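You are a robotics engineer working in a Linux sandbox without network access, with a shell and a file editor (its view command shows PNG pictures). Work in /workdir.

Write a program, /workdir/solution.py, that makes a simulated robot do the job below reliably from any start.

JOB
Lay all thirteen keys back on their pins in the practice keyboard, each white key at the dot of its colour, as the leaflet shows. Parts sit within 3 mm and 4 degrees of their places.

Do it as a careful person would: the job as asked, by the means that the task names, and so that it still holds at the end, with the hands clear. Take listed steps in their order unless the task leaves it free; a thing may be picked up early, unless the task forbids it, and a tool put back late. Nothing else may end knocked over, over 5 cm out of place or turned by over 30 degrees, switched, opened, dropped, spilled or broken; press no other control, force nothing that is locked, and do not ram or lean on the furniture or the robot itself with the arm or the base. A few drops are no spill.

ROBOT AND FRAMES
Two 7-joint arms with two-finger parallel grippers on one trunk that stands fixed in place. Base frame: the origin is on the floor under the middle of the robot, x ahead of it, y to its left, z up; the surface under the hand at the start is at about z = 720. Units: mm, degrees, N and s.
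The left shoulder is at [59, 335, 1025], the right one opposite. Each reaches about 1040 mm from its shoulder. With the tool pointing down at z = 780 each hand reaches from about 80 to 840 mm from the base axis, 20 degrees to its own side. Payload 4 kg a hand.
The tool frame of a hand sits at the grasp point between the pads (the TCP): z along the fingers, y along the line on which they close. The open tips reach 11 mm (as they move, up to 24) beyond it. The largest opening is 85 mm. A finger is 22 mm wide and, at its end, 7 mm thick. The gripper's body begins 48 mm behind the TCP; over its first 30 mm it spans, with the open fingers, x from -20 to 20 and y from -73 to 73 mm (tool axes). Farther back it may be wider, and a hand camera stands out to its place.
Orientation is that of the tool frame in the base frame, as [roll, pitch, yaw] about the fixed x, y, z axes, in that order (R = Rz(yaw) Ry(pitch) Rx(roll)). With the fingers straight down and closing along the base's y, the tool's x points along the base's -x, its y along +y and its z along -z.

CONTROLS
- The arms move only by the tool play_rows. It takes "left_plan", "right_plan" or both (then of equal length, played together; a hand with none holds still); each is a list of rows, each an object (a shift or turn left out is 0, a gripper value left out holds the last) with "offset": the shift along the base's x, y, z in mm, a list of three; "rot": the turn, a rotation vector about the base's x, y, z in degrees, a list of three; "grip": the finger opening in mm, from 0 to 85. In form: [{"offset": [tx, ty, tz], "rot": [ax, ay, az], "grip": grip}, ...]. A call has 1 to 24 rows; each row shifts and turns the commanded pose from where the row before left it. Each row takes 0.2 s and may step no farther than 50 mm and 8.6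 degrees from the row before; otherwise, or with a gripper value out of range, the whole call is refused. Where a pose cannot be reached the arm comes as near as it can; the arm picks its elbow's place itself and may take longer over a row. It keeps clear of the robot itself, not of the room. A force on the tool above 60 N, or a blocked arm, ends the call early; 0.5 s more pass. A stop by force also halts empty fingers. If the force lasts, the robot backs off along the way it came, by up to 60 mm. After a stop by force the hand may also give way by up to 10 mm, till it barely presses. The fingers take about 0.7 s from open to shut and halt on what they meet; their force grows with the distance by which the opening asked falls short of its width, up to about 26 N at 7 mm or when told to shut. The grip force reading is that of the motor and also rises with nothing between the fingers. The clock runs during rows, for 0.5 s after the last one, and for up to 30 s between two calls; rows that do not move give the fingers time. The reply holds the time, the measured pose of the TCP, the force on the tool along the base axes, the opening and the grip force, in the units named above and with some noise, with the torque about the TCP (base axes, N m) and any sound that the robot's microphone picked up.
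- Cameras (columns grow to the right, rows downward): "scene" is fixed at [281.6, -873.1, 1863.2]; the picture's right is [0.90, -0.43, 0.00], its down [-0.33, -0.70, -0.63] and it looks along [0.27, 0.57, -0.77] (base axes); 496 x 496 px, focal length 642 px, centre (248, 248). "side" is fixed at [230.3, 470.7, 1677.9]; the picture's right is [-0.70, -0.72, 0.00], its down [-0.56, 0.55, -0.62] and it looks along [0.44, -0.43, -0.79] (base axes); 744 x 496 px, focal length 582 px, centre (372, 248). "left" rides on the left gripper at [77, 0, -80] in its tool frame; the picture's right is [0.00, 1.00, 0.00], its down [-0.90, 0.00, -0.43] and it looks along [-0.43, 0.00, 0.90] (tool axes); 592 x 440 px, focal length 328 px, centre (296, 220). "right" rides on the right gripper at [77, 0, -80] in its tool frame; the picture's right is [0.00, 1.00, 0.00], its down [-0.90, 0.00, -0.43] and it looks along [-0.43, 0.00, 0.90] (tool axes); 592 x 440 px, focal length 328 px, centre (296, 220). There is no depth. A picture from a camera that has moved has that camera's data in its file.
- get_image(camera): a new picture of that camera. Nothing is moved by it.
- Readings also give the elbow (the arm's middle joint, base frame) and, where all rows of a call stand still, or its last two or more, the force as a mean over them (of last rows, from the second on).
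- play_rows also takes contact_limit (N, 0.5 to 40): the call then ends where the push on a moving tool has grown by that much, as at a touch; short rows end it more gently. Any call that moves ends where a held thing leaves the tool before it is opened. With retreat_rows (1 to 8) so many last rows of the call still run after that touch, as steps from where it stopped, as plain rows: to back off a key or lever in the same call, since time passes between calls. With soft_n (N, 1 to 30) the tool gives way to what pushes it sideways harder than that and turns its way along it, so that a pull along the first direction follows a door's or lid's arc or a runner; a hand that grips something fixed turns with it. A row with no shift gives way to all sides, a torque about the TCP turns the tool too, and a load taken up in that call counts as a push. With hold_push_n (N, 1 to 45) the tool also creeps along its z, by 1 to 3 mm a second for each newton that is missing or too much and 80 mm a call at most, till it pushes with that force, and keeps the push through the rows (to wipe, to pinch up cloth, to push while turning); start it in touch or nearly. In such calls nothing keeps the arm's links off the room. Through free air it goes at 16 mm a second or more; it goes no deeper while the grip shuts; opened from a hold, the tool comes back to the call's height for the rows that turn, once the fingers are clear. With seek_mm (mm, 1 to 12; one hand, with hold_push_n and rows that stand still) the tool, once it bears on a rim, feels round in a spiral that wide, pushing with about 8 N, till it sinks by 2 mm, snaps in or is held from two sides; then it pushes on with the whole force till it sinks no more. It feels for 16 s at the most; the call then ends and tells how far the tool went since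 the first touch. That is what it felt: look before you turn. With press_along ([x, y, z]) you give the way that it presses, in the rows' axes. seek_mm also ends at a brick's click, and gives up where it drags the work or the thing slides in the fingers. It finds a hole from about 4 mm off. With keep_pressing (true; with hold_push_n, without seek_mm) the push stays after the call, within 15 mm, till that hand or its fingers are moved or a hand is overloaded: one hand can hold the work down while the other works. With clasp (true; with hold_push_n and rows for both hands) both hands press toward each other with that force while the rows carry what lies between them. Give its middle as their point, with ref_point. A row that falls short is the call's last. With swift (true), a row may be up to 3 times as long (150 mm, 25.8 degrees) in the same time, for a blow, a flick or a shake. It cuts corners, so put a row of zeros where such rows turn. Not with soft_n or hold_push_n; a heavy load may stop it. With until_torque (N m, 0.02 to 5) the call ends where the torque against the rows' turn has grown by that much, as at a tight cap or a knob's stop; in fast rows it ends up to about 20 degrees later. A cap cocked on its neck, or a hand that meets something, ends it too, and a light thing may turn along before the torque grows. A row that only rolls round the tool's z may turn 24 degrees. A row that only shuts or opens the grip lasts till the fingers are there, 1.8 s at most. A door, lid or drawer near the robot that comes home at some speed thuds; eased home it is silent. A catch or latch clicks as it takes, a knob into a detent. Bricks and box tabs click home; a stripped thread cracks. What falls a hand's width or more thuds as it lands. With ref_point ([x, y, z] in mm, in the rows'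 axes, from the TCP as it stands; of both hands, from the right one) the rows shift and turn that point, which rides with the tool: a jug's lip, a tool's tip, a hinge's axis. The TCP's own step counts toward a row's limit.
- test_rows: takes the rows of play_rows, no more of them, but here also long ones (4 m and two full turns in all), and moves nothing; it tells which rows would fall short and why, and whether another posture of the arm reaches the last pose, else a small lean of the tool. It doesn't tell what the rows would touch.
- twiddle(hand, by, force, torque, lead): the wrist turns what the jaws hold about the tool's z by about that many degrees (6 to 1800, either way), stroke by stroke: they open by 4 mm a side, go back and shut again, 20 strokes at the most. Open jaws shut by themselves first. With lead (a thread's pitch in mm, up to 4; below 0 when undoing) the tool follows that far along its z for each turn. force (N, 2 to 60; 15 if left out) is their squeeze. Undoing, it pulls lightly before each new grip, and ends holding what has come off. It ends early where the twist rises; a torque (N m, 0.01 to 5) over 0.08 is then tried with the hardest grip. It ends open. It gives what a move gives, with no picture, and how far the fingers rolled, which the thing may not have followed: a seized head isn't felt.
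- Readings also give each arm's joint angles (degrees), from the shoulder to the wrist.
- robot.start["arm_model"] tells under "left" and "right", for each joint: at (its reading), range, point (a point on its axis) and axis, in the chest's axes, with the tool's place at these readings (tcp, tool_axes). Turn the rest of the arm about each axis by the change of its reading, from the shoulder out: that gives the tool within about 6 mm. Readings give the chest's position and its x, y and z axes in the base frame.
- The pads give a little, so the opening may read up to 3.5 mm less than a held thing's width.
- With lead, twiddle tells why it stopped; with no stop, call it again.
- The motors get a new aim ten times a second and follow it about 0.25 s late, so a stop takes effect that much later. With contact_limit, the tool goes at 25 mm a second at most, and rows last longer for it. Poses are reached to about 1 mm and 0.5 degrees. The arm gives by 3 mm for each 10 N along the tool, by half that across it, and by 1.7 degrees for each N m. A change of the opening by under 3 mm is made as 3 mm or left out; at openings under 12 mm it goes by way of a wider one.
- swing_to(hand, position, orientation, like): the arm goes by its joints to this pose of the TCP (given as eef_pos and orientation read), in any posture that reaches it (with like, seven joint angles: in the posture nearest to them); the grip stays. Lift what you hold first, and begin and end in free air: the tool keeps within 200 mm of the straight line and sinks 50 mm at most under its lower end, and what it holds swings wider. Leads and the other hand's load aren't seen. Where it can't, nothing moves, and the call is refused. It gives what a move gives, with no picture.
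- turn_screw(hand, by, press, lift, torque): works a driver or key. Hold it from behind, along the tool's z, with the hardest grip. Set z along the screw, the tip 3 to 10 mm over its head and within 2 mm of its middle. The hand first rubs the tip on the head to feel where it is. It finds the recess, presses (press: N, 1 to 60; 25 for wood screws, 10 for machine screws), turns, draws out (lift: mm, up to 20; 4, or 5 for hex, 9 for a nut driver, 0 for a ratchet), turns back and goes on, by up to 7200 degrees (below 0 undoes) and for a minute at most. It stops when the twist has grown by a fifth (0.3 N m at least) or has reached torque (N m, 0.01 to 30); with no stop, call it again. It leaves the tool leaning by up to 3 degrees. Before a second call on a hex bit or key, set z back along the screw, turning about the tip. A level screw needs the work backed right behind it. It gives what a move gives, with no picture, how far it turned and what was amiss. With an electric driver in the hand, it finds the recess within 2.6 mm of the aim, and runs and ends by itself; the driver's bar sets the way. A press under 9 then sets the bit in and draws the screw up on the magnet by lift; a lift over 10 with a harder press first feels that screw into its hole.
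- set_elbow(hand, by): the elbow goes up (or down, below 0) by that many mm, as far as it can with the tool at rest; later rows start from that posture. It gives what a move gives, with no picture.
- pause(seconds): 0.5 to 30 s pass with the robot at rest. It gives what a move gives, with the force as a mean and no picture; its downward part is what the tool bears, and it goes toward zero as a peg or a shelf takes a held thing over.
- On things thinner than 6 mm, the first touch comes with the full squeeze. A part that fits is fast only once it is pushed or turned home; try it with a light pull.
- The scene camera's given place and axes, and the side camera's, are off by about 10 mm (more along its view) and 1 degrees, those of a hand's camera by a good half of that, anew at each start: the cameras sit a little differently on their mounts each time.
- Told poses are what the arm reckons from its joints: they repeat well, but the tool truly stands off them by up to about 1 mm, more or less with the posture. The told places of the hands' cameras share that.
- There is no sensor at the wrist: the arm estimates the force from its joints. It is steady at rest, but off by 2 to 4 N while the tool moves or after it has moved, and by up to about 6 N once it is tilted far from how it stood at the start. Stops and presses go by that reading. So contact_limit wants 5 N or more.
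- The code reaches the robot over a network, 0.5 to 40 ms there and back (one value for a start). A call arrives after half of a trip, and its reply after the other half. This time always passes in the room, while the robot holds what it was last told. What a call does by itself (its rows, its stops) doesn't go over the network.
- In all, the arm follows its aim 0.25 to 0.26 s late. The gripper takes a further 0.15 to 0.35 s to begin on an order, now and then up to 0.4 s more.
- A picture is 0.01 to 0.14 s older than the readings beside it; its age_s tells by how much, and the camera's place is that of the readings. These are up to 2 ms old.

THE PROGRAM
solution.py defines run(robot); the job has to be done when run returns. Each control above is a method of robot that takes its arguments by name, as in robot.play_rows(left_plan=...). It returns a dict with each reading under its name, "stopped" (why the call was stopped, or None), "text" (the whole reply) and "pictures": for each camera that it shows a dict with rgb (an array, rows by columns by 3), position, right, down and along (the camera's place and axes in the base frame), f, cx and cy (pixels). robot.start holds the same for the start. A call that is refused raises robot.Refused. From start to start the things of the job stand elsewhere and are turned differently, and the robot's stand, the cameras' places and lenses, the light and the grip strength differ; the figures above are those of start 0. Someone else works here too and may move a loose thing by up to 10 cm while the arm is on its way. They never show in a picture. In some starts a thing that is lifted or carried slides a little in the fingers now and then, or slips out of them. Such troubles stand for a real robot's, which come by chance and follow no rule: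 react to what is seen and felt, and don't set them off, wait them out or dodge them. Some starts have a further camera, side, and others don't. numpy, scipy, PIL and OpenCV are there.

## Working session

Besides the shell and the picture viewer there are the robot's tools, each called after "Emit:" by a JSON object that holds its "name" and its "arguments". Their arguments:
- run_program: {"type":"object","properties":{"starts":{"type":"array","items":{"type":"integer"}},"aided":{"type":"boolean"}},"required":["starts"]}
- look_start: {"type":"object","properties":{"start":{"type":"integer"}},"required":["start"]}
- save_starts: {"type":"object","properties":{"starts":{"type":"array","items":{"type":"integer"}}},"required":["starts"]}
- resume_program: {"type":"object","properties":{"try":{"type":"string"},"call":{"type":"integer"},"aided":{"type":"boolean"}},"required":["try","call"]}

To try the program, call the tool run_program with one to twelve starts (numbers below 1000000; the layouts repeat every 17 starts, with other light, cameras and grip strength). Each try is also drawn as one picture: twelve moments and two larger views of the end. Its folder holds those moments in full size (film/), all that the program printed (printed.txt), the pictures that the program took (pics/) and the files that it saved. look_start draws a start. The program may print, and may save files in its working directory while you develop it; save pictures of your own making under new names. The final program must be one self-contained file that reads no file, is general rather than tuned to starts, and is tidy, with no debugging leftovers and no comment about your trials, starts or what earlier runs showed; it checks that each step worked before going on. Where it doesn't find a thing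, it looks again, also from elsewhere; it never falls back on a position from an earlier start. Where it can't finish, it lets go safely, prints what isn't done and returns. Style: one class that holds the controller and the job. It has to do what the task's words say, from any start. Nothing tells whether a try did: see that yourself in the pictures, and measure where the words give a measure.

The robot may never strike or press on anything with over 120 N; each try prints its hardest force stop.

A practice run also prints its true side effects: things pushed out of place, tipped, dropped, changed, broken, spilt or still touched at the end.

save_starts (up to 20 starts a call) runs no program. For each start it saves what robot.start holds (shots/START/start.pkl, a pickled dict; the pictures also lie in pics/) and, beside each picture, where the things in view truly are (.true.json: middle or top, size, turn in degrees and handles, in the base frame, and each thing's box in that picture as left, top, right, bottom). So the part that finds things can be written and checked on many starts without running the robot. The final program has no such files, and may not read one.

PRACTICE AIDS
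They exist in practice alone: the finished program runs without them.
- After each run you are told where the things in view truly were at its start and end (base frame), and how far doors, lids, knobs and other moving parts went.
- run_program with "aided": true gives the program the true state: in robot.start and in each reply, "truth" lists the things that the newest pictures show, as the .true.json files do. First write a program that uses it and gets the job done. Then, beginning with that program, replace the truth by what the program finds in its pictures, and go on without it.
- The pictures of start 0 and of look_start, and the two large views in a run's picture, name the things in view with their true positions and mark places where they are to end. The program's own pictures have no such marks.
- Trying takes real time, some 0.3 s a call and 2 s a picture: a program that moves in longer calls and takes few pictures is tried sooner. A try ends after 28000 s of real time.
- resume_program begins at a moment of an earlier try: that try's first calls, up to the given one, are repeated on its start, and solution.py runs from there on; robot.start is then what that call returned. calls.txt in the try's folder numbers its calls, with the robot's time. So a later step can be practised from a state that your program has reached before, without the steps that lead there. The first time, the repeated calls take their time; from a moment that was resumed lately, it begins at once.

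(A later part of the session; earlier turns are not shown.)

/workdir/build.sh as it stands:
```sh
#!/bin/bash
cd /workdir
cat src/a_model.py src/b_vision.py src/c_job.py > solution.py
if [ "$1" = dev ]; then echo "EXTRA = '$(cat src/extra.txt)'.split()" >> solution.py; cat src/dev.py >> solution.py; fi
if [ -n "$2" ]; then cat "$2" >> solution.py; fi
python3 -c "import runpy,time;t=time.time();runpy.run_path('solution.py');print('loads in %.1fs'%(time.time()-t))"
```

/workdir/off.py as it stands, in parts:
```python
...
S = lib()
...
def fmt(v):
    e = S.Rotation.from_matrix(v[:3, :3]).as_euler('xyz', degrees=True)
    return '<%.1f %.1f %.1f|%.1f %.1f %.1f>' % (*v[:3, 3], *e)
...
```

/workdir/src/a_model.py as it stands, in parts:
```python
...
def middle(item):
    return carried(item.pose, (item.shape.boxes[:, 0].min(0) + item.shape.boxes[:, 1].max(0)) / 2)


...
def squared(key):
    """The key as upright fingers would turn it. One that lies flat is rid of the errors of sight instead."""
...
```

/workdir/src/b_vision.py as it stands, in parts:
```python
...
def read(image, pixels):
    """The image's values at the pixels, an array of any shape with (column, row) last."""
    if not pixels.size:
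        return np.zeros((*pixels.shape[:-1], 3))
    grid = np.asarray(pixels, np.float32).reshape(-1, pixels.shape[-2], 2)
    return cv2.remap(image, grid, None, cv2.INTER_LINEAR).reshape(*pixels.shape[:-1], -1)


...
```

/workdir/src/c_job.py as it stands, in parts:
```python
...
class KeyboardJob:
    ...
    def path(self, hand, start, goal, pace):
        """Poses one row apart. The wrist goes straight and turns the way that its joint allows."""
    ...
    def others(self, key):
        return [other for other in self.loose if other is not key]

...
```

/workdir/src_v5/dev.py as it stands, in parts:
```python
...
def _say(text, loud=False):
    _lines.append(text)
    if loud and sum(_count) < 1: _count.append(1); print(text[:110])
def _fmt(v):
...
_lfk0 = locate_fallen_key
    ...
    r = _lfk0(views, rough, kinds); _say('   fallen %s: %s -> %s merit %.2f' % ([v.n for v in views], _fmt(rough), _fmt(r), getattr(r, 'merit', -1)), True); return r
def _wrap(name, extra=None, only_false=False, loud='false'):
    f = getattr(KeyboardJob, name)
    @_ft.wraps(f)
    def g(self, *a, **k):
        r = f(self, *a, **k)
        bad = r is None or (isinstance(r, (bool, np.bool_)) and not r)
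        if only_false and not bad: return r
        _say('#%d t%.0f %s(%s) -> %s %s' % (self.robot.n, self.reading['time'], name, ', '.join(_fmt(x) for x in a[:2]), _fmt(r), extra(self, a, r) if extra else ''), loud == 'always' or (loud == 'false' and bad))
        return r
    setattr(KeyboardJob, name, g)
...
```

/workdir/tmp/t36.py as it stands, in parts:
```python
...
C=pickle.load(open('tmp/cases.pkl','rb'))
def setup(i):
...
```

```bash
cd /workdir && cat tmp/both.sh tmp/t36.py tmp/cases.py lay17.py tmp/inject.py; cat off.py; cat src/extra.txt; nproc; ls runs
```

```text
export OMP_NUM_THREADS=1 OPENBLAS_NUM_THREADS=1
N=$(python3 -c "import pickle;print(len(pickle.load(open('/workdir/tmp/cases.pkl','rb')))-1)")
timeout 560 python3 -u tmp/t36.py $(seq 0 2 $N) > tmp/o0.txt 2>&1 &
timeout 560 python3 -u tmp/t36.py $(seq 1 2 $N) > tmp/o1.txt 2>&1; wait; cat tmp/o0.txt tmp/o1.txt
import sys,time; sys.path.insert(0,'/workdir')
from off import *
if os.path.exists('tmp/newfind.py'): exec(open('tmp/newfind.py').read(),S.__dict__)
C=pickle.load(open('tmp/cases.pkl','rb'))
def setup(i):
    r,ns,name,c,tilt=C[i]
    V=[view_at(r,n) for n in ns]; _,frame,seated=state(r,ns[0]); kb=S.thing(S.frame_shape(seated),frame)
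    up={}
    for v in V:
        for t in v.truth:
            if t['name'] in ('white key','black key') and t['tilt']<3 and t['centre'][2]<738:
                sh=S.KEYS['D' if t['name'][0]=='w' else 'black']
                ks=[S.thing(sh,S.pose(*t['centre'][:2],720,t['yaw']+90)@S.pose(*-(S.middle(S.thing(sh,np.eye(4)))*(1,1,0)))@S.pose(y=y)) for y in ((0,0,0) if sh.kind=='black' else (0,-4,4))]
                up[tuple(t['centre'])]=ks
    up=sum(up.values(),[])
    known=[S.thing(S.KEYS[S.KINDS[p]],frame@S.seat(p)) for p in seated]+up
    V[0].others=[kb]+up[::3]; kind="black"
    if name[0]=='w':
        for l in text(r):
            m=re.match(r'#(\d+) t\d+ (?:lay|relay|roll|drag)\((.*?)/',l)
            if m and int(m.group(1))<=ns[0]+6 and m.group(2)!='black' and ('False' in l or ' lay(' not in l): kind=m.group(2)
        if kind=='black': kind='high C'
    return V,np.array(c),kind,known,tilt
if __name__=='__main__':
  ok=0; T=[]; sc=[]
  sel=[int(a) for a in sys.argv[1:]] or range(len(C))
  for i in sel:
    V,c,kind,known,tilt=setup(i)
    t=time.time(); F=[f for f in [S.find_fallen_key(V,c,[kind] if kind=='black' else [kind,'E','A'],known,V[0].others)] if f]; T.append(time.time()-t)
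    F=[f for f in F if not any(S.coincide(f,k) for k in known) and not any(np.linalg.norm(S.middle(f)-t['centre'])<6<np.linalg.norm(c-t['centre']) for v in V for t in v.truth)]
    pickle.dump([((f.shape.kind,f.shape.quarter),f.pose,f.merit) for f in F[:3]],open('tmp/res%d.pkl'%i,'wb'))
    err=[(np.linalg.norm(S.middle(f)-c),np.degrees(np.arccos((f.pose@f.shape.roll)[2,2]))-tilt) for f in F]
    good=[f.merit for f,(d,a) in zip(F,err) if d<4.5 and abs(a)<20]; bad=[f.merit for f,(d,a) in zip(F,err) if d>25]
    first=bool(F) and err[0][0]<4.5 and abs(err[0][1])<20; ok+=first
    sc.append((max(good,default=0),max(bad,default=0)))
    if not first or F[0].merit<0.7: print(i,C[i][0][9:],C[i][1][0],kind,'z%d t%d'%(c[2],tilt),'best %.2f d%.1f a%.0f'%(F[0].merit,*err[0]) if F else None,'good %.2f bad %.2f'%sc[-1])
  sc=np.array(sc); print(ok,len(sel),'time',np.mean(T).round(1),np.max(T).round(1),'good',np.percentile(sc[sc[:,0]>0,0],[0,10,50]),'bad',np.percentile(sc[:,1],[50,90,100]))
# builds the list of fallen-key cases: three consecutive search views that show a key out of its upright rest
import sys,re; sys.path.insert(0,'/workdir')
from off import *
def odd(t,frame):
    if t['name'] not in ('white key','black key'): return False
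    z=t['centre'][2]
    return t['tilt']>5 or z>763 or 738<z<758
def build(prefixes):
    out=[]
    for run in sorted(sum((glob.glob('runs/%s*'%p) for p in prefixes),[])):
        r=os.path.basename(run); L=log(r); P=pics(r); seen={}
        ns=[n for n in sorted(P) if L[n-1][1]['camera'] in ('left','right') and L[n-2][2].get(L[n-1][1]['camera']+'_gripper_width',0)>80]
        insp={int(m) for l in text(r) for m in re.findall(r'frame_in\(view(\d+)',l)}
        for n in ns:
            if n in insp: continue
            cam=json.load(open(P[n][:-4]+'.json')); v=types.SimpleNamespace(camera=S.camera_pose(cam),f=cam['f'],centre=np.array([cam['cx'],cam['cy']]))
            if L[n-1][1]['camera'] not in state(r,n)[0]: continue
            for t in L[n-1][2]['truth']:
                if odd(t,None):
                    p=S.project(v,np.array([t['centre']]))[0]
                    if abs(p[0]-296)<150 and 110<p[1]<290: seen.setdefault((t['name'],tuple(t['centre']),t['tilt']),[]).append(n)
        done=[]
        for (name,c,tilt),nn in seen.items():
            if len(nn)>=3 and not any(np.linalg.norm(np.subtract(c,d))<8 for d in done): out.append((r,nn[:3],name,c,tilt)); done.append(c)
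    return out
if __name__=='__main__':
    C=build(sys.argv[1:]); pickle.dump(C,open('tmp/cases.pkl','wb')); print(len(C), sum(c[3][2]>738 for c in C))
from off import *
import sys,time
def layout(s):
    lists=[[t for t in json.load(open(f))['things']] for f in glob.glob(f'/workdir/shots/{s}/pics/*.true.json')]
    lists.sort(key=lambda l:-len(l)); idn=lambda t:(t['name'],tuple(t['centre']))
    m=list(lists[0])
    for l in lists[1:]:
        for i,t in enumerate(l):
            ids=[idn(x) for x in m]
            if idn(t) not in ids:
                m.insert(ids.index(idn(l[i-1]))+1 if i else 0,t)
    fr=[t for t in m if t['name']=='keyboard frame'][0]
    W=[t for t in m if t['name']=='white key']; B=[t for t in m if t['name']=='black key']
    keys=[]
    for kind,t in list(zip(S.WHITES,W))+[('black',t) for t in B]:
        sh=S.KEYS[kind]; k=S.thing(sh,S.pose(*t['centre'][:2],720,t['yaw']+90)); 
        k.pose=k.pose@S.pose(*-(S.middle(S.thing(sh,np.eye(4)))*(1,1,0))); k.merit=1; keys.append(k)
    return S.pose(*fr['centre'][:2],720,fr['yaw']+90),keys,[t for t in m if 'key' not in t['name']]
def job(s):
    r=types.SimpleNamespace(start=pickle.load(open(f'/workdir/shots/{s}/start.pkl','rb')))
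    J=S.KeyboardJob(r); J.frame,J.loose,J.foreign=layout(s); J.survey=lambda **k:None; J.take_stock(); return J
if __name__=='__main__':
  for s in map(int,sys.argv[1:]):
    J=job(s); t=time.time()
    out=[]
    for f in J.foreign:
        c=S.carried(S.pose(*f['centre'],f['yaw']),S.lattice(*[np.linspace(-a/2,a/2,7) for a in f['size'][:2]],[0]))
        out.append('%s %.0f h%.0f pk%.0f'%(f['name'].split()[-1],J.outside(c).min(),f['foot_top_z'][1]-720,min(np.linalg.norm(c[:,:2]-(400,y),axis=1).min() for y in (440,-440))))
    print('layout',s,len(J.loose),fmt(J.frame),J.hands_for(J.frame[:3,3]),'|',', '.join(out))
    line=[]; fall=[]
    for place in range(13):
        if not J.candidates(place): J.seated+=(place,); continue
        key=J.candidates(place)[0]
        r=''
        for q in (1,3):
            sh=S.FALLEN[key.shape.kind,q]; f=S.thing(sh,S.at_rest(sh,key.pose@S.pose(y=4*(q-2))))
            J.loose=J.others(key)+[f]
            st=J.way_for(f,J.around(f),J.roll,J.plan_roll); tag={'roll':'r','relay':'M','drag':'D'}[st[0].__name__] if st else 'O' if J.make_room(f,J.roll,J.plan_roll) else 'X'
            r+=tag
            J.loose=J.others(f)+[key]
        fall.append(r)
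        p=J.plan_lay(key,S.relief(J.around(key)),place); tag=''
        if p is None:
            pl=lambda k,a:J.plan_lay(k,a,place)
            p=J.plan_relay(key,J.around(key),pl); tag='RELAY'
            if p: key.pose=p.goal; p=pl(key,S.relief(J.around(key)))
        line.append('%s%s'%(tag,'NONE' if p is None else '%s%.0f/%d'%(p.hand[0],p.cost,p.play)))
        J.loose=J.others(key); J.seated+=(place,)
    print('    ',' '.join(line)); print('    ',' '.join(fall),'%.0fs'%(time.time()-t),flush=True)

# ---- fault injection (development only): drops a key in the lift or at a random row of the carry
_carry0, _lift0, _lop0 = KeyboardJob.carry, KeyboardJob.lift, KeyboardJob.lower_onto_pins
_inj = {'n': 0}
def _rng(self):
    return _inj.setdefault('rng', np.random.default_rng(int(abs(self.robot.start['left_eef_pos'][0]) * 10) + SEED))
def _drop(self, hand, poses, what):
    arm = self.arms[hand]; _inj['n'] += 1
    rows = self.rows(poses)
    rows[max(0, len(rows) - 2)]['grip'] = arm.held.shape.width + 14.0
    for i in range(0, len(rows), 24): self.reading = self.robot.play_rows(**{hand + '_plan': rows[i:i + 24]})
    self.reading = self.robot.play_rows(**{hand + '_plan': [{'offset': [0, 0, 15.0]}, {'offset': [0, 0, 15.0]}, {'grip': 0.0}, {}, {}]})
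    arm.aim = self.measured(hand)
    self.trail = middle(thing(arm.held.shape, arm.aim @ arm.held.pose))
    _say('#%d INJECT %s of %s at %s seated %d' % (self.robot.n, what, arm.held.shape.kind, _fmt(inverse(self.frame) @ raised(arm.aim, -30) @ arm.held.pose), len(self.seated)))
    self.holding(hand)
    return False
def _carry(self, hand, goal):
    rng = _rng(self)
    if not self.over_frame(goal[:3, 3]) or _inj['n'] >= MOST or rng.uniform() > RATE:
        return _carry0(self, hand, goal)
    arm = self.arms[hand]
    poses = [arm.aim] + self.path(hand, arm.aim, at_height(goal, TABLE + self.CARRY) @ inverse(arm.held.pose), 30)
    k = min(24, max(1, int(round(len(poses) - 1 - abs(rng.normal(0, SPREAD)) / 30))))
    return _drop(self, hand, poses[:k + 1], 'carry')
def _lop(self, hand, place):
    rng = _rng(self)
    if _inj['n'] >= MOST or rng.uniform() > LIFT_RATE:
        return _lop0(self, hand, place)
    arm = self.arms[hand]; key = self.in_hand(hand); h = rng.uniform(45, 82)
    up = raised(key.pose, h)
    goal = rolled(thing(key.shape, up @ pose(y=rng.normal(0, ASIDE), yaw=rng.normal(0, 2), pitch=rng.normal(0, 3))), rng.choice([-1, 1]) * rng.uniform(5, 30))
    poses = [arm.aim] + self.path(hand, arm.aim, up @ inverse(arm.held.pose), 20)
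    poses += [nudged(poses[-1], k / 6 * step_between(poses[-1], goal @ inverse(arm.held.pose))) for k in range(1, 7)]
    return _drop(self, hand, poses + poses[-1:] * 2, 'lift')
KeyboardJob.carry, KeyboardJob.lower_onto_pins = _carry, _lop
SEED, MOST, RATE, SPREAD, LIFT_RATE, ASIDE = 1, 4, 0.3, 130, 0.0, 8
"""offline helpers: load a run's pictures"""
import json, glob, os, pickle, runpy, types, numpy as np, cv2
from PIL import Image
np.set_printoptions(precision=2, suppress=True, linewidth=170)
def lib():
    src = ''.join(open('/workdir/src/'+f).read() for f in ('a_model.py','b_vision.py','c_job.py'))
    m = types.ModuleType('sol'); exec(compile(src,'sol','exec'), m.__dict__); return m
S = lib()
def pic(fn):
    d = json.load(open(fn[:-4]+'.json')); d['rgb'] = np.array(Image.open(fn).convert('RGB')); return d
import functools
@functools.cache
def pics(run):
    """call number -> (camera, picture)"""
    nums = [i+1 for i,c in enumerate(log(run)) if c[0]=='get_image']
    run = glob.glob('/workdir/runs/%s*'%run)[0]
    files = sorted((f for f in glob.glob(run+'/pics/*.png') if not os.path.basename(f).startswith('000')), key=lambda f:int(os.path.basename(f).split('_')[0]))
    nums = nums[-len(files):]
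    return {n:f for n,f in zip(nums,files)}
import functools, re
@functools.cache
def log(run):
    return [c for c in pickle.load(open(glob.glob('/workdir/runs/%s*'%run)[0]+'/log.pkl','rb')) if c[2] is not None]
@functools.cache
def text(run):
    return open(glob.glob('/workdir/runs/%s*'%run)[0]+'/dev.txt').read().split('\n')
def parse(t):
    v=[float(x) for x in re.split(r'[ |]',t.strip('<>'))]; return S.pose(*v[:3],v[5],v[4],v[3])
def state(run,n):
    '''mount errors, frame pose and seated places at call n'''
    err={}; frame=None; seated=set()
    for l in text(run):
        m=re.match(r'#(\d+) ',l)
        if not m: continue
        if int(m.group(1))>=n: break
        m=re.search(r'calibrate\((\w+)\) -> True \[(.*)\] (<.*>)',l)
        if m: err[m.group(1)]=[float(x) for x in m.group(2).split()]; frame=parse(m.group(3))
        m=re.search(r'frame_in.*-> (<.*?>)',l)
        if m and err: frame=S.at_height(S.levelled(parse(m.group(1))),720)
        m=re.search(r'inspect\(\[(\d+)\]\) -> True',l)
        if m: seated.add(int(m.group(1)))
    return err,frame,tuple(sorted(seated))
def view_at(run,n):
    fn=pics(run)[n]; hand=fn[:-4].split('_')[-1]; L=log(run)
    op=next(L[k][2][hand+'_gripper_width'] for k in range(n-2,-1,-1) if hand+'_gripper_width' in L[k][2])
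    v=view(fn,state(run,n)[0].get(hand),op); v.truth=L[n-1][2].get('truth'); v.n=n; return v
MOUNT = None
def mount():
    st = pickle.load(open('/workdir/shots/0/start.pkl','rb'))
    r,p,y = st['left_orientation']
    return S.inverse(S.pose(*st['left_eef_pos'],y,p,r)) @ S.camera_pose(st['pictures']['left'])
MOUNT = mount()
import functools
@functools.cache
def run_mount(run, hand):
    run = os.path.basename(run); L = log(run); ms = []
    for n, fn in pics(run).items():
        if fn.endswith(hand + '.png') and n >= 2 and n - 2 < len(L) and L[n-2][0] == 'play_rows' and L[n-2][2] and len(ms) < 9:
            o = L[n-2][2]; r, p, y = o[hand + '_orientation']
            ms.append(S.step_between(MOUNT, S.inverse(S.pose(*o[hand + '_eef_pos'], y, p, r)) @ S.camera_pose(json.load(open(fn[:-4] + '.json')))))
    return S.nudged(MOUNT, np.median(ms, axis=0))
def view(fn, err=None, opening=85):
    p = pic(fn); told = S.camera_pose(p)
    tool = told @ S.inverse(run_mount(os.path.dirname(os.path.dirname(fn)), fn[:-4].split('_')[-1]) if '/runs/' in fn else MOUNT)
    v = S.make_view(p, told if err is None else S.nudged(told, np.array(err,float)), [S.thing(S.gripper_shape(opening, 8 if err is None else 1.5), tool)])
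    v.tool = tool; v.told = told; v.raw = p['rgb']; return v
def fmt(v):
    e = S.Rotation.from_matrix(v[:3, :3]).as_euler('xyz', degrees=True)
    return '<%.1f %.1f %.1f|%.1f %.1f %.1f>' % (*v[:3, 3], *e)
def draw(v, items, sc=2):
    im = cv2.resize(v.raw, None, fx=sc, fy=sc, interpolation=cv2.INTER_CUBIC)
    for it in items:
        e = S.edges_in_sight(v, it, [o for o in items if o is not it])
        px, nr = S.edge_pixels(v, e, it.pose)
        for p,s in zip(px, S.edge_strength(v, e, px, nr)):
            cv2.circle(im, tuple(int(round(x*16)) for x in (p+0.5)*sc-0.5), 20, (0,255,0) if s>3 else (255,0,255), -1, cv2.LINE_AA, 4)
    return im
2
002_start0
003_start0
004_start0
005_start0
006_start0
007_start0
008_start0
009_start0
010_start0
011_start0
012_start19
012_start21
012_start24
012_start32
013_start35
013_start37
013_start39
013_start40
013_start43
013_start45
013_start47
013_start50
014_start51
014_start53
014_start55
014_start58
014_start59
014_start61
014_start63
014_start65
015_start69
015_start71
015_start73
015_start74
015_start77
015_start79
015_start81
015_start83
015_start84
016_start100
016_start85
016_start87
016_start89
016_start92
016_start95
016_start97
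016_start99
```

```bash
cd /workdir && python3 - <<'E'
s=open('src/dev.py').read()
a=s.index('_lfk0 ='); b=s.index('def _wrap')
s=s[:a]+'''_lfk0 = find_fallen_key
def find_fallen_key(views, centre, kinds, known, others):
    t = _time.process_time(); r = _lfk0(views, centre, kinds, known, others)
    _say('   fallen %s: %s -> %s merit %.2f (%.0fs)' % ([v.n for v in views], kinds, _fmt(r), getattr(r, 'merit', -1), _time.process_time() - t)); return r
'''+s[b:]
open('src/dev.py','w').write(s)
E
export OMP_NUM_THREADS=1 OPENBLAS_NUM_THREADS=1
cat > tmp/t40.py <<'E'
import sys; sys.path.insert(0,'/workdir'); sys.path.insert(0,'/workdir/tmp')
from t36 import *
for i in (10,24,27,47):
    V,c,kind,known,tilt=setup(i); others=list(V[0].others)
    print(i,C[i])
    for _ in range(3):
        f=S.find_fallen_key(V,c,[kind],known,others)
        if not f: print('   none'); break
        print('   ',f.shape.quarter,fmt(f.pose),'%.2f'%f.merit,'d=%.1f'%np.linalg.norm(S.middle(f)-c), min(np.linalg.norm(S.middle(f)-t['centre']) for v in V for t in v.truth).round(1))
        if f.merit<0.55: break
        k=S.squared(f); known=known+[k]; others.append(k)
E
(timeout 560 python3 tmp/t40.py > tmp/o0.txt 2>&1; timeout 400 python3 lay17.py 0 1 2 3 4 5 6 >> tmp/o0.txt 2>&1) & timeout 560 python3 lay17.py 15 7 8 9 10 11 12 13 14 16 > tmp/o1.txt 2>&1; wait; cat tmp/o0.txt tmp/o1.txt
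```

```text
10 ('015_start71', [305, 307, 309], 'black key', (741.0, 263.0, 726.0), 90)
    1 <736.1 201.3 720.0|-1.8 -0.9 -6.3> 0.87 d=68.6 0.4
    3 <732.1 269.3 720.3|1.1 -0.9 179.2> 0.86 d=1.1 1.1
    0 <745.6 428.0 760.5|-1.9 -2.3 -96.3> 0.25 d=182.5 101.8
24 ('015_start84', [140, 142, 144], 'black key', (684.0, 258.0, 726.0), 90)
    3 <675.2 398.5 720.7|8.1 0.6 -2.3> 0.84 d=147.6 1.8
    3 <694.9 253.3 721.0|5.0 -0.9 9.3> 0.82 d=1.5 1.5
    3 <567.4 112.7 731.1|40.4 -2.0 6.8> 0.00 d=193.5 61.6
27 ('015_start84', [251, 253, 255], 'black key', (707.0, 498.0, 726.0), 90)
    3 <674.6 397.1 719.9|-1.1 -0.9 -2.6> 0.92 d=102.9 0.4
    3 <697.7 503.7 720.4|-1.3 -1.0 -177.8> 0.89 d=1.2 1.2
    3 <693.7 254.9 723.3|0.3 1.4 7.9> 0.00 d=239.2 4.2
47 ('016_start89', [148, 150, 152], 'black key', (600.0, -405.0, 749.0), 38)
    0 <612.4 -403.7 722.5|-24.2 -0.3 -49.6> 0.70 d=21.0 2.5
    2 <610.6 -407.6 735.7|27.8 -1.3 -49.1> 0.63 d=12.5 12.5
    0 <615.7 -391.1 739.8|7.5 -6.6 -48.3> 0.34 d=22.8 19.6
layout 0 13 <653.0 -43.0 720.0|0.0 0.0 -6.0> ['right', 'left'] | 
     l4/12 l16/12 r19/6 l17/12 l33/6 r19/12 l17/12 l20/12 r31/12 r19/12 r17/12 l20/12 r19/12
     MM MM Mr Mr DM MM MM rr DM MM rr rr rr 29s
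layout 1 13 <713.0 -106.0 720.0|0.0 0.0 3.0> ['right', 'left'] | 
     l4/12 l18/12 r20/12 l19/12 r25/12 r19/12 r19/12 l22/12 r17/12 r19/12 r17/12 r20/12 r19/12
     MM MM MM rr MM MM MM rr MD rr rr rr rr 21s
layout 2 13 <490.0 522.0 720.0|0.0 0.0 42.0> ['left'] | 
     l4/12 l16/12 l19/12 l17/12 l19/12 l20/12 l17/12 l19/12 l17/12 l19/12 l17/12 l19/12 l19/12
     rr rM MM rr Mr MM rM rr DM rr MM rr rM 10s
layout 3 13 <667.0 -135.0 720.0|0.0 0.0 -1.0> ['right', 'left'] | 
     l6/12 l24/12 r19/12 l18/12 r21/12 r20/12 r19/12 l21/12 r17/6 r19/12 r17/12 r20/12 r19/12
     Mr MM rr Mr MM MM MM rr MD rM rr rr rr 23s
layout 4 13 <492.0 -462.0 720.0|0.0 0.0 -47.0> ['right'] | 
     r5/12 r22/12 r19/12 r34/12 r19/12 r19/12 r17/12 r19/12 r17/12 r19/12 r17/12 r19/12 r19/12
     OO OO Mr DM MM MM rr MM MM rM rr rr rr 55s
layout 5 13 <563.0 -434.0 720.0|0.0 0.0 -41.0> ['right'] | 
     r7/12 r20/12 r19/12 r18/12 r26/12 r19/12 r17/12 r19/12 r17/12 r19/12 r17/12 r19/12 r19/12
     OO OO Mr MM Mr MM rM MM MD rr rr MM rr 58s
layout 6 13 <666.0 -51.0 720.0|0.0 0.0 -1.0> ['right', 'left'] | 
     l4/12 l17/12 r20/12 l18/12 l20/12 r19/12 l31/12 l20/12 r17/12 r19/12 r17/12 l21/12 r19/12
     Mr MM MM DM rM MM MD rr MM rM rM rr MM 20s
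layout 15 13 <511.0 -417.0 720.0|0.0 0.0 -38.0> ['right'] | 
     r6/12 l67/12 r19/12 r17/12 r24/12 r19/12 r17/12 r19/12 r17/12 r19/12 r17/12 r19/12 r19/12
     OO OO OO OO MM MM MM MM Mr rM rr MM rr 97s
layout 7 13 <703.0 1.0 720.0|0.0 0.0 178.0> ['left', 'right'] | 
     l15/12 r22/12 r23/12 r21/6 l27/12 r41/12 l22/6 l23/12 l21/12 r37/12 l22/12 l24/12 r30/12
     MM MM rM DM Mr MM rD MM rr rM rM rr rr 19s
layout 8 13 <543.0 -471.0 720.0|0.0 0.0 -41.0> ['right'] | 
     r6/12 r24/12 r19/12 r18/12 r20/12 r19/12 r17/12 r19/12 r18/12 r19/12 r17/12 r19/12 r19/12
     OO OO rr MM MM MM rM MM DM rM rr MM rr 56s
layout 9 13 <676.0 -83.0 720.0|0.0 0.0 6.0> ['right', 'left'] | 
     l4/12 l16/12 r19/12 l23/12 RELAYl20/12 r19/12 l19/12 l21/12 r17/12 r19/12 r17/12 r21/12 r19/12
     Mr MM MM Dr DM MM MM rr MM rM rr rr rr 21s
layout 10 13 <693.0 35.0 720.0|0.0 0.0 2.0> ['left', 'right'] | 
     l4/12 l16/12 r21/12 l17/12 l19/12 r20/12 l17/12 l20/12 r18/12 r20/12 r18/12 l20/12 r20/12
     rr MM rr Mr MM MM rM rr MM MM MM rr MM 9s
layout 11 13 <689.0 -102.0 720.0|0.0 0.0 -6.0> ['right', 'left'] | dinghy 87 h16 pk220
     l4/12 l19/12 r20/12 l18/12 RELAYl21/12 r20/12 r24/12 l21/12 r18/12 r19/12 r17/12 l22/12 r19/12
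     Mr MM MM MM DM MM MD MM MM rM rr rM rr 11s
layout 12 13 <692.0 -121.0 720.0|0.0 0.0 -2.0> ['right', 'left'] | ballast 159 h30 pk225, cabin 255 h36 pk279
     l5/12 l18/12 r19/12 l19/12 RELAYl21/12 r19/12 r17/12 l21/12 r19/12 r19/12 r17/12 r21/12 r19/12
     MM MM rM MM DM MM rM Mr MM rM rr rM rr 8s
layout 13 13 <686.0 -16.0 720.0|0.0 0.0 4.0> ['right', 'left'] | dinghy 46 h16 pk187
     l4/12 l16/12 r20/12 l17/12 l36/12 r20/12 l17/12 l20/12 r17/12 r19/12 r17/12 l21/12 r19/12
     MM rM MM Mr MM MM rM rr MD rM rr rr rr 23s
layout 14 13 <682.0 -98.0 720.0|0.0 0.0 3.0> ['right', 'left'] | 
     l4/12 l17/12 r19/12 l19/12 r19/12 r19/12 r19/12 l21/12 r17/12 r19/12 r17/12 r21/12 r19/12
     Mr MM MM Dr MM MM MM rr MM rr rr rr rr 6s
layout 16 13 <699.0 36.0 720.0|0.0 0.0 8.0> ['left', 'right'] | dinghy 119 h16 pk168
     l4/12 l16/12 r22/12 l17/12 l19/12 r20/12 l17/12 l20/12 r33/12 r20/12 r18/12 l21/12 r20/12
     rr MM MM Dr MM MM rM rr DM MM rM rr rr 35s
```

```bash
cd /workdir && cp -r src src_v6 && ./build.sh dev tmp/inject.py && tail -1 solution.py
```

```text
loads in 0.5s
SEED, MOST, RATE, SPREAD, LIFT_RATE, ASIDE = 1, 4, 0.3, 130, 0.0, 8
```

Emit:
{"name": "run_program", "arguments": {"starts": [85,87,89,92,95,97,99,100], "aided": true}}

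```text
start 85: the program ran to its end; ended at 1588 s after 715 calls; force stops 0; side effects: none; picture: runs/017_start85/film.png
truly, at the start (base frame, mm): keyboard frame middle [653.0, -43.0, 750.0], turned -96.0 degrees; white key middle [755.0, 334.0, 734.0], turned -92.0 degrees; black key middle [721.0, 146.0, 735.0], turned -94.0 degrees; white key middle [675.0, -375.0, 734.0], turned -94.0 degrees; black key middle [743.0, -276.0, 735.0], turned -95.0 degrees; white key middle [664.0, 99.0, 734.0], turned -96.0 degrees; white key middle [665.0, -467.0, 734.0], turned -104.0 degrees; black key middle [769.0, 470.0, 735.0], turned -122.0 degrees; white key middle [697.0, 256.0, 734.0], turned -94.0 degrees; black key middle [706.0, 298.0, 735.0], turned -95.0 degrees; white key middle [723.0, -224.0, 734.0], turned -96.0 degrees; black key middle [672.0, -409.0, 735.0], turned -95.0 degrees; white key middle [646.0, 200.0, 734.0], turned -90.0 degrees; white key middle [679.0, -315.0, 734.0], turned -92.0 degrees
truly, at the end (base frame, mm): keyboard frame middle [653.0, -43.0, 750.0], turned -96.0 degrees; white key middle [673.0, 38.0, 760.0], turned -96.0 degrees; black key middle [694.0, -2.0, 761.0], turned -96.0 degrees; white key middle [671.0, 15.0, 760.0], turned -96.0 degrees; black key middle [690.0, -43.0, 761.0], turned -96.0 degrees; white key middle [668.0, -9.0, 760.0], turned -96.0 degrees; white key middle [666.0, -32.0, 760.0], turned -96.0 degrees; black key middle [697.0, 26.0, 761.0], turned -96.0 degrees; white key middle [663.0, -55.0, 760.0], turned -96.0 degrees; black key middle [685.0, -96.0, 761.0], turned -96.0 degrees; white key middle [661.0, -80.0, 760.0], turned -96.0 degrees; black key middle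 [686.0, -70.0, 761.0], turned -97.0 degrees; white key middle [658.0, -103.0, 760.0], turned -96.0 degrees; white key middle [656.0, -126.0, 760.0], turned -96.0 degrees; white dinghy middle [604.0, 540.0, 728.0], turned -95.0 degrees; steel ballast middle [611.0, 635.0, 735.0], turned -95.0 degrees
   SOUND #90 heard: thud
All thirteen keys sit on their pins.
real 2039 s, cpu 473 s, sim 1588 s

start 87: the program ran to its end; ended at 1002 s after 553 calls; force stops 0; side effects: none; picture: runs/017_start87/film.png
truly, at the start (base frame, mm): keyboard frame middle [490.0, 522.0, 750.0], turned -48.0 degrees; white key middle [244.0, 868.0, 734.0], turned -40.0 degrees; black key middle [371.0, 695.0, 735.0], turned -48.0 degrees; white key middle [711.0, 310.0, 734.0], turned -41.0 degrees; black key middle [659.0, 401.0, 735.0], turned -42.0 degrees; white key middle [353.0, 600.0, 734.0], turned -43.0 degrees; white key middle [793.0, 267.0, 734.0], turned -49.0 degrees; black key middle [86.0, 911.0, 735.0], turned -62.0 degrees; white key middle [247.0, 709.0, 734.0], turned -44.0 degrees; black key middle [240.0, 781.0, 735.0], turned -40.0 degrees; white key middle [571.0, 379.0, 734.0], turned -45.0 degrees; black key middle [750.0, 291.0, 735.0], turned -44.0 degrees; white key middle [295.0, 683.0, 734.0], turned -47.0 degrees; white key middle [699.0, 379.0, 734.0], turned -40.0 degrees; keyboard leaflet middle [694.0, 766.0, 853.0], turned -57.0 degrees
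truly, at the end (base frame, mm): keyboard frame middle [490.0, 522.0, 750.0], turned -48.0 degrees; white key middle [443.0, 590.0, 760.0], turned -48.0 degrees; black key middle [468.0, 600.0, 761.0], turned -48.0 degrees; white key middle [459.0, 573.0, 760.0], turned -48.0 degrees; black key middle [551.0, 509.0, 761.0], turned -48.0 degrees; white key middle [475.0, 555.0, 760.0], turned -48.0 degrees; white key middle [491.0, 538.0, 760.0], turned -48.0 degrees; black key middle [516.0, 549.0, 761.0], turned -48.0 degrees; white key middle [506.0, 520.0, 760.0], turned -48.0 degrees; black key middle [533.0, 528.0, 761.0], turned -48.0 degrees; white key middle [522.0, 503.0, 760.0], turned -48.0 degrees; black key middle [487.0, 580.0, 761.0], turned -48.0 degrees; white key middle [538.0, 486.0, 760.0], turned -48.0 degrees; white key middle [554.0, 469.0, 760.0], turned -48.0 degrees; white dinghy middle [-29.0, 837.0, 728.0], turned -44.0 degrees; steel ballast middle [-97.0, 903.0, 735.0], turned -44.0 degrees
#80 t160 relay(black/3<312.8 748.9 738.5|0.0 10.4 28.4>, plan(left c=11.6 tip=[37.  0.  7.] 180.0 -25.0 0.0>))
All thirteen keys sit on their pins.
real 1255 s, cpu 171 s, sim 1002 s

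start 89: the program ran to its end; ended at 843 s after 485 calls; force stops 0; side effects: none; picture: runs/017_start89/film.png
truly, at the start (base frame, mm): keyboard frame middle [492.0, -462.0, 750.0], turned -137.0 degrees; white key middle [793.0, -201.0, 734.0], turned -135.0 degrees; black key middle [644.0, -339.0, 735.0], turned -136.0 degrees; white key middle [277.0, -681.0, 734.0], turned -134.0 degrees; black key middle [363.0, -605.0, 735.0], turned -139.0 degrees; white key middle [613.0, -364.0, 734.0], turned -139.0 degrees; white key middle [237.0, -780.0, 734.0], turned -130.0 degrees; black key middle [833.0, -114.0, 735.0], turned -127.0 degrees; white key middle [727.0, -256.0, 734.0], turned -136.0 degrees; black key middle [768.0, -245.0, 735.0], turned -138.0 degrees; white key middle [365.0, -541.0, 734.0], turned -137.0 degrees; black key middle [267.0, -732.0, 735.0], turned -135.0 degrees; white key middle [651.0, -260.0, 734.0], turned -137.0 degrees; white key middle [351.0, -660.0, 734.0], turned -135.0 degrees; keyboard leaflet middle [729.0, -643.0, 853.0], turned -140.0 degrees
truly, at the end (base frame, mm): keyboard frame middle [492.0, -462.0, 750.0], turned -137.0 degrees; white key middle [561.0, -414.0, 760.0], turned -138.0 degrees; black key middle [550.0, -459.0, 761.0], turned -137.0 degrees; white key middle [543.0, -431.0, 760.0], turned -137.0 degrees; black key middle [500.0, -505.0, 761.0], turned -138.0 degrees; white key middle [526.0, -446.0, 760.0], turned -138.0 degrees; white key middle [509.0, -462.0, 760.0], turned -138.0 degrees; black key middle [571.0, -440.0, 761.0], turned -137.0 degrees; white key middle [491.0, -478.0, 760.0], turned -138.0 degrees; black key middle [520.0, -486.0, 761.0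], turned -138.0 degrees; white key middle [474.0, -494.0, 760.0], turned -138.0 degrees; black key middle [480.0, -523.0, 761.0], turned -137.0 degrees; white key middle [457.0, -510.0, 760.0], turned -137.0 degrees; white key middle [440.0, -526.0, 760.0], turned -138.0 degrees
#56 t127 relay(B/0<657.9 -270.3 720.0|0.0 -0.0 -47.0> s=1.00 n=113, plan(right c=12.4 tip=[12.  0. 15.] 180.0 
All thirteen keys sit on their pins.
real 1055 s, cpu 116 s, sim 843 s

start 92: the program ran to its end; ended at 1265 s after 601 calls; force stops 0; side effects: none; picture: runs/017_start92/film.png
truly, at the start (base frame, mm): keyboard frame middle [703.0, 1.0, 750.0], turned 88.0 degrees; white key middle [675.0, 398.0, 734.0], turned -84.0 degrees; black key middle [725.0, 224.0, 735.0], turned -87.0 degrees; white key middle [670.0, -296.0, 734.0], turned -83.0 degrees; black key middle [735.0, -198.0, 735.0], turned -86.0 degrees; white key middle [682.0, 154.0, 734.0], turned -87.0 degrees; white key middle [761.0, -409.0, 734.0], turned -80.0 degrees; black key middle [661.0, 455.0, 735.0], turned -92.0 degrees; white key middle [645.0, 304.0, 734.0], turned -88.0 degrees; black key middle [691.0, 352.0, 735.0], turned -92.0 degrees; white key middle [701.0, -152.0, 734.0], turned -87.0 degrees; black key middle [774.0, -349.0, 735.0], turned -86.0 degrees; white key middle [717.0, 263.0, 734.0], turned -87.0 degrees; white key middle [665.0, -239.0, 734.0], turned -88.0 degrees; thumb nut middle [426.0, -949.0, 878.0], turned -87.0 degrees; kindling tray middle [430.0, -823.0, 735.0], turned -87.0 degrees
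truly, at the end (base frame, mm): keyboard frame middle [703.0, 1.0, 750.0], turned 88.0 degrees; white key middle [690.0, -81.0, 760.0], turned 88.0 degrees; black key middle [664.0, -42.0, 761.0], turned 89.0 degrees; white key middle [690.0, -57.0, 760.0], turned 88.0 degrees; black key middle [668.0, 53.0, 761.0], turned 89.0 degrees; white key middle [690.0, -34.0, 760.0], turned 88.0 degrees; white key middle [691.0, -10.0, 760.0], turned 88.0 degrees; black key middle [667.0, 26.0, 761.0], turned 88.0 degrees; white key middle [691.0, 13.0, 760.0], turned 88.0 degrees; black key middle [667.0, -1.0, 761.0], turned 88.0 degrees; white key middle [692.0, 37.0, 760.0], turned 88.0 degrees; black key middle [664.0, -71.0, 761.0], turned 88.0 degrees; white key middle [693.0, 61.0, 760.0], turned 88.0 degrees; white key middle [693.0, 84.0, 760.0], turned 88.0 degrees; white dinghy middle [547.0, 585.0, 728.0], turned -87.0 degrees; steel ballast middle [542.0, 679.0, 735.0], turned -87.0 degrees
#54 t122 sits(view54, 0) -> False s=0.18 n=109 [ 0.48 -0.1   1.71  0.09 -0.32  0.06]
All thirteen keys sit on their pins.
real 1589 s, cpu 263 s, sim 1265 s

start 95: the program ran to its end; ended at 1012 s after 564 calls; force stops 0; side effects: none; picture: runs/017_start95/film.png
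truly, at the start (base frame, mm): keyboard frame middle [693.0, 35.0, 750.0], turned -88.0 degrees; white key middle [694.0, 438.0, 734.0], turned -78.0 degrees; black key middle [729.0, 244.0, 735.0], turned -86.0 degrees; white key middle [699.0, -267.0, 734.0], turned -87.0 degrees; black key middle [663.0, -165.0, 735.0], turned -87.0 degrees; white key middle [660.0, 192.0, 734.0], turned -87.0 degrees; white key middle [799.0, -374.0, 734.0], turned -78.0 degrees; black key middle [694.0, 583.0, 735.0], turned -63.0 degrees; white key middle [672.0, 331.0, 734.0], turned -86.0 degrees; black key middle [692.0, 381.0, 735.0], turned -83.0 degrees; white key middle [732.0, -115.0, 734.0], turned -84.0 degrees; black key middle [750.0, -318.0, 735.0], turned -86.0 degrees; white key middle [645.0, 278.0, 734.0], turned -84.0 degrees; white key middle [742.0, -209.0, 734.0], turned -87.0 degrees
truly, at the end (base frame, mm): keyboard frame middle [693.0, 35.0, 750.0], turned -88.0 degrees; white key middle [703.0, 117.0, 760.0], turned -89.0 degrees; black key middle [730.0, 39.0, 761.0], turned -89.0 degrees; white key middle [704.0, 93.0, 760.0], turned -88.0 degrees; black key middle [731.0, 13.0, 761.0], turned -89.0 degrees; white key middle [704.0, 70.0, 760.0], turned -88.0 degrees; white key middle [705.0, 47.0, 760.0], turned -89.0 degrees; black key middle [728.0, 109.0, 761.0], turned -89.0 degrees; white key middle [706.0, 23.0, 760.0], turned -89.0 degrees; black key middle [729.0, 80.0, 761.0], turned -88.0 degrees; white key middle [706.0, -1.0, 760.0], turned -88.0 degrees; black key middle [732.0, -15.0, 761.0], turned -88.0 degrees; white key middle [707.0, -24.0, 760.0], turned -89.0 degrees; white key middle [707.0, -47.0, 760.0], turned -89.0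 degrees; white dinghy middle [522.0, 610.0, 728.0], turned -84.0 degrees; steel ballast middle [511.0, 704.0, 735.0], turned -84.0 degrees
   STOP #137 stopped in row 9 (left hand): the force on the tool changed by as much as was asked; the c
All thirteen keys sit on their pins.
real 1254 s, cpu 139 s, sim 1012 s

start 97: the program ran to its end; ended at 942 s after 482 calls; force stops 0; side effects: none; picture: runs/017_start97/film.png
truly, at the start (base frame, mm): keyboard frame middle [692.0, -121.0, 750.0], turned -92.0 degrees; white key middle [838.0, 293.0, 734.0], turned -97.0 degrees; black key middle [680.0, 73.0, 735.0], turned -101.0 degrees; white key middle [692.0, -419.0, 734.0], turned -90.0 degrees; black key middle [758.0, -328.0, 735.0], turned -92.0 degrees; white key middle [722.0, 19.0, 734.0], turned -93.0 degrees; white key middle [689.0, -535.0, 734.0], turned -85.0 degrees; black key middle [723.0, 389.0, 735.0], turned -78.0 degrees; white key middle [712.0, 179.0, 734.0], turned -92.0 degrees; black key middle [722.0, 231.0, 735.0], turned -84.0 degrees; white key middle [720.0, -278.0, 734.0], turned -86.0 degrees; black key middle [702.0, -478.0, 735.0], turned -98.0 degrees; white key middle [692.0, 140.0, 734.0], turned -90.0 degrees; white key middle [675.0, -365.0, 734.0], turned -90.0 degrees
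truly, at the end (base frame, mm): keyboard frame middle [692.0, -121.0, 750.0], turned -92.0 degrees; white key middle [706.0, -39.0, 760.0], turned -91.0 degrees; black key middle [729.0, -118.0, 761.0], turned -92.0 degrees; white key middle [705.0, -62.0, 760.0], turned -92.0 degrees; black key middle [728.0, -145.0, 761.0], turned -92.0 degrees; white key middle [705.0, -86.0, 760.0], turned -92.0 degrees; white key middle [704.0, -109.0, 760.0], turned -92.0 degrees; black key middle [731.0, -49.0, 761.0], turned -92.0 degrees; white key middle [704.0, -133.0, 760.0], turned -92.0 degrees; black key middle [730.0, -77.0, 761.0], turned -91.0 degrees; white key middle [703.0, -156.0, 760.0], turned -92.0 degrees; black key middle [728.0, -172.0, 761.0], turned -92.0 degrees; white key middle [702.0, -180.0, 760.0], turned -92.0 degrees; white key middle [702.0, -203.0, 760.0], turned -92.0 degrees; white dinghy middle [611.0, 470.0, 728.0], turned -92.0 degrees; steel ballast middle [615.0, 565.0, 735.0], turned -92.0 degrees
   STOP #55 stopped in row 9 (left hand): the force on the tool changed by as much as was asked; the c
All thirteen keys sit on their pins.
real 1211 s, cpu 183 s, sim 942 s

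start 99: the program ran to its end; ended at 717 s after 421 calls; force stops 0; side effects: none; picture: runs/017_start99/film.png
truly, at the start (base frame, mm): keyboard frame middle [682.0, -99.0, 750.0], turned -87.0 degrees; white key middle [663.0, 288.0, 734.0], turned -88.0 degrees; black key middle [693.0, 97.0, 735.0], turned -85.0 degrees; white key middle [675.0, -407.0, 734.0], turned -88.0 degrees; black key middle [699.0, -312.0, 735.0], turned -92.0 degrees; white key middle [648.0, 55.0, 734.0], turned -89.0 degrees; white key middle [725.0, -505.0, 734.0], turned -85.0 degrees; black key middle [724.0, 375.0, 735.0], turned -107.0 degrees; white key middle [686.0, 210.0, 734.0], turned -89.0 degrees; black key middle [710.0, 248.0, 735.0], turned -89.0 degrees; white key middle [713.0, -260.0, 734.0], turned -88.0 degrees; black key middle [714.0, -454.0, 735.0], turned -90.0 degrees; white key middle [685.0, 146.0, 734.0], turned -91.0 degrees; white key middle [718.0, -358.0, 734.0], turned -89.0 degrees
truly, at the end (base frame, mm): keyboard frame middle [682.0, -99.0, 750.0], turned -87.0 degrees; white key middle [688.0, -16.0, 760.0], turned -87.0 degrees; black key middle [719.0, -93.0, 761.0], turned -87.0 degrees; white key middle [691.0, -39.0, 760.0], turned -87.0 degrees; black key middle [720.0, -120.0, 761.0], turned -87.0 degrees; white key middle [692.0, -63.0, 760.0], turned -87.0 degrees; white key middle [693.0, -86.0, 760.0], turned -87.0 degrees; black key middle [714.0, -24.0, 761.0], turned -87.0 degrees; white key middle [694.0, -110.0, 760.0], turned -87.0 degrees; black key middle [717.0, -52.0, 761.0], turned -87.0 degrees; white key middle [696.0, -133.0, 760.0], turned -87.0 degrees; black key middle [722.0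, -146.0, 761.0], turned -87.0 degrees; white key middle [697.0, -157.0, 760.0], turned -87.0 degrees; white key middle [698.0, -180.0, 760.0], turned -87.0 degrees; white dinghy middle [569.0, 485.0, 728.0], turned -89.0 degrees; steel ballast middle [568.0, 580.0, 735.0], turned -89.0 degrees
   STOP #61 stopped in row 6 (left hand): the held thing left the tool; the commanded pose is now the 
All thirteen keys sit on their pins.
real 917 s, cpu 83 s, sim 717 s

start 100: the program ran to its end; ended at 1594 s after 795 calls; force stops 0; side effects: none; picture: runs/017_start100/film.png
truly, at the start (base frame, mm): keyboard frame middle [511.0, -417.0, 750.0], turned -128.0 degrees; white key middle [805.0, -132.0, 734.0], turned -126.0 degrees; black key middle [684.0, -298.0, 735.0], turned -129.0 degrees; white key middle [348.0, -674.0, 734.0], turned -129.0 degrees; black key middle [425.0, -617.0, 735.0], turned -123.0 degrees; white key middle [632.0, -316.0, 734.0], turned -133.0 degrees; white key middle [364.0, -802.0, 734.0], turned -131.0 degrees; black key middle [890.0, -99.0, 735.0], turned -127.0 degrees; white key middle [737.0, -214.0, 734.0], turned -131.0 degrees; black key middle [750.0, -166.0, 735.0], turned -126.0 degrees; white key middle [452.0, -561.0, 734.0], turned -132.0 degrees; black key middle [326.0, -703.0, 735.0], turned -130.0 degrees; white key middle [704.0, -253.0, 734.0], turned -132.0 degrees; white key middle [385.0, -647.0, 734.0], turned -128.0 degrees; keyboard leaflet middle [852.0, -558.0, 853.0], turned -135.0 degrees
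truly, at the end (base frame, mm): keyboard frame middle [511.0, -417.0, 750.0], turned -128.0 degrees; white key middle [570.0, -359.0, 760.0], turned -128.0 degrees; black key middle [649.0, -278.0, 726.0], turned 40.0 degrees; white key middle [556.0, -378.0, 760.0], turned -128.0 degrees; black key middle [543.0, -437.0, 761.0], turned -129.0 degrees; white key middle [542.0, -397.0, 760.0], turned -128.0 degrees; white key middle [528.0, -415.0, 760.0], turned -128.0 degrees; black key middle [584.0, -381.0, 761.0], turned -128.0 degrees; white key middle [513.0, -434.0, 760.0], turned -128.0 degrees; black key middle [568.0, -405.0, 761.0], turned -128.0 degrees; white key middle [498.0, -452.0, 760.0], turned -128.0 degrees; black key middle [526.0, -459.0, 761.0], turned -128.0 degrees; white key middle [484.0, -471.0, 760.0], turned -128.0 degrees; white key middle [470.0, -489.0, 760.0], turned -128.0 degrees
   STOP #76 stopped in row 6 (right hand): the held thing left the tool; the commanded pose is now the
Not laid on their pins: A#
real 2081 s, cpu 427 s, sim 1594 s
```

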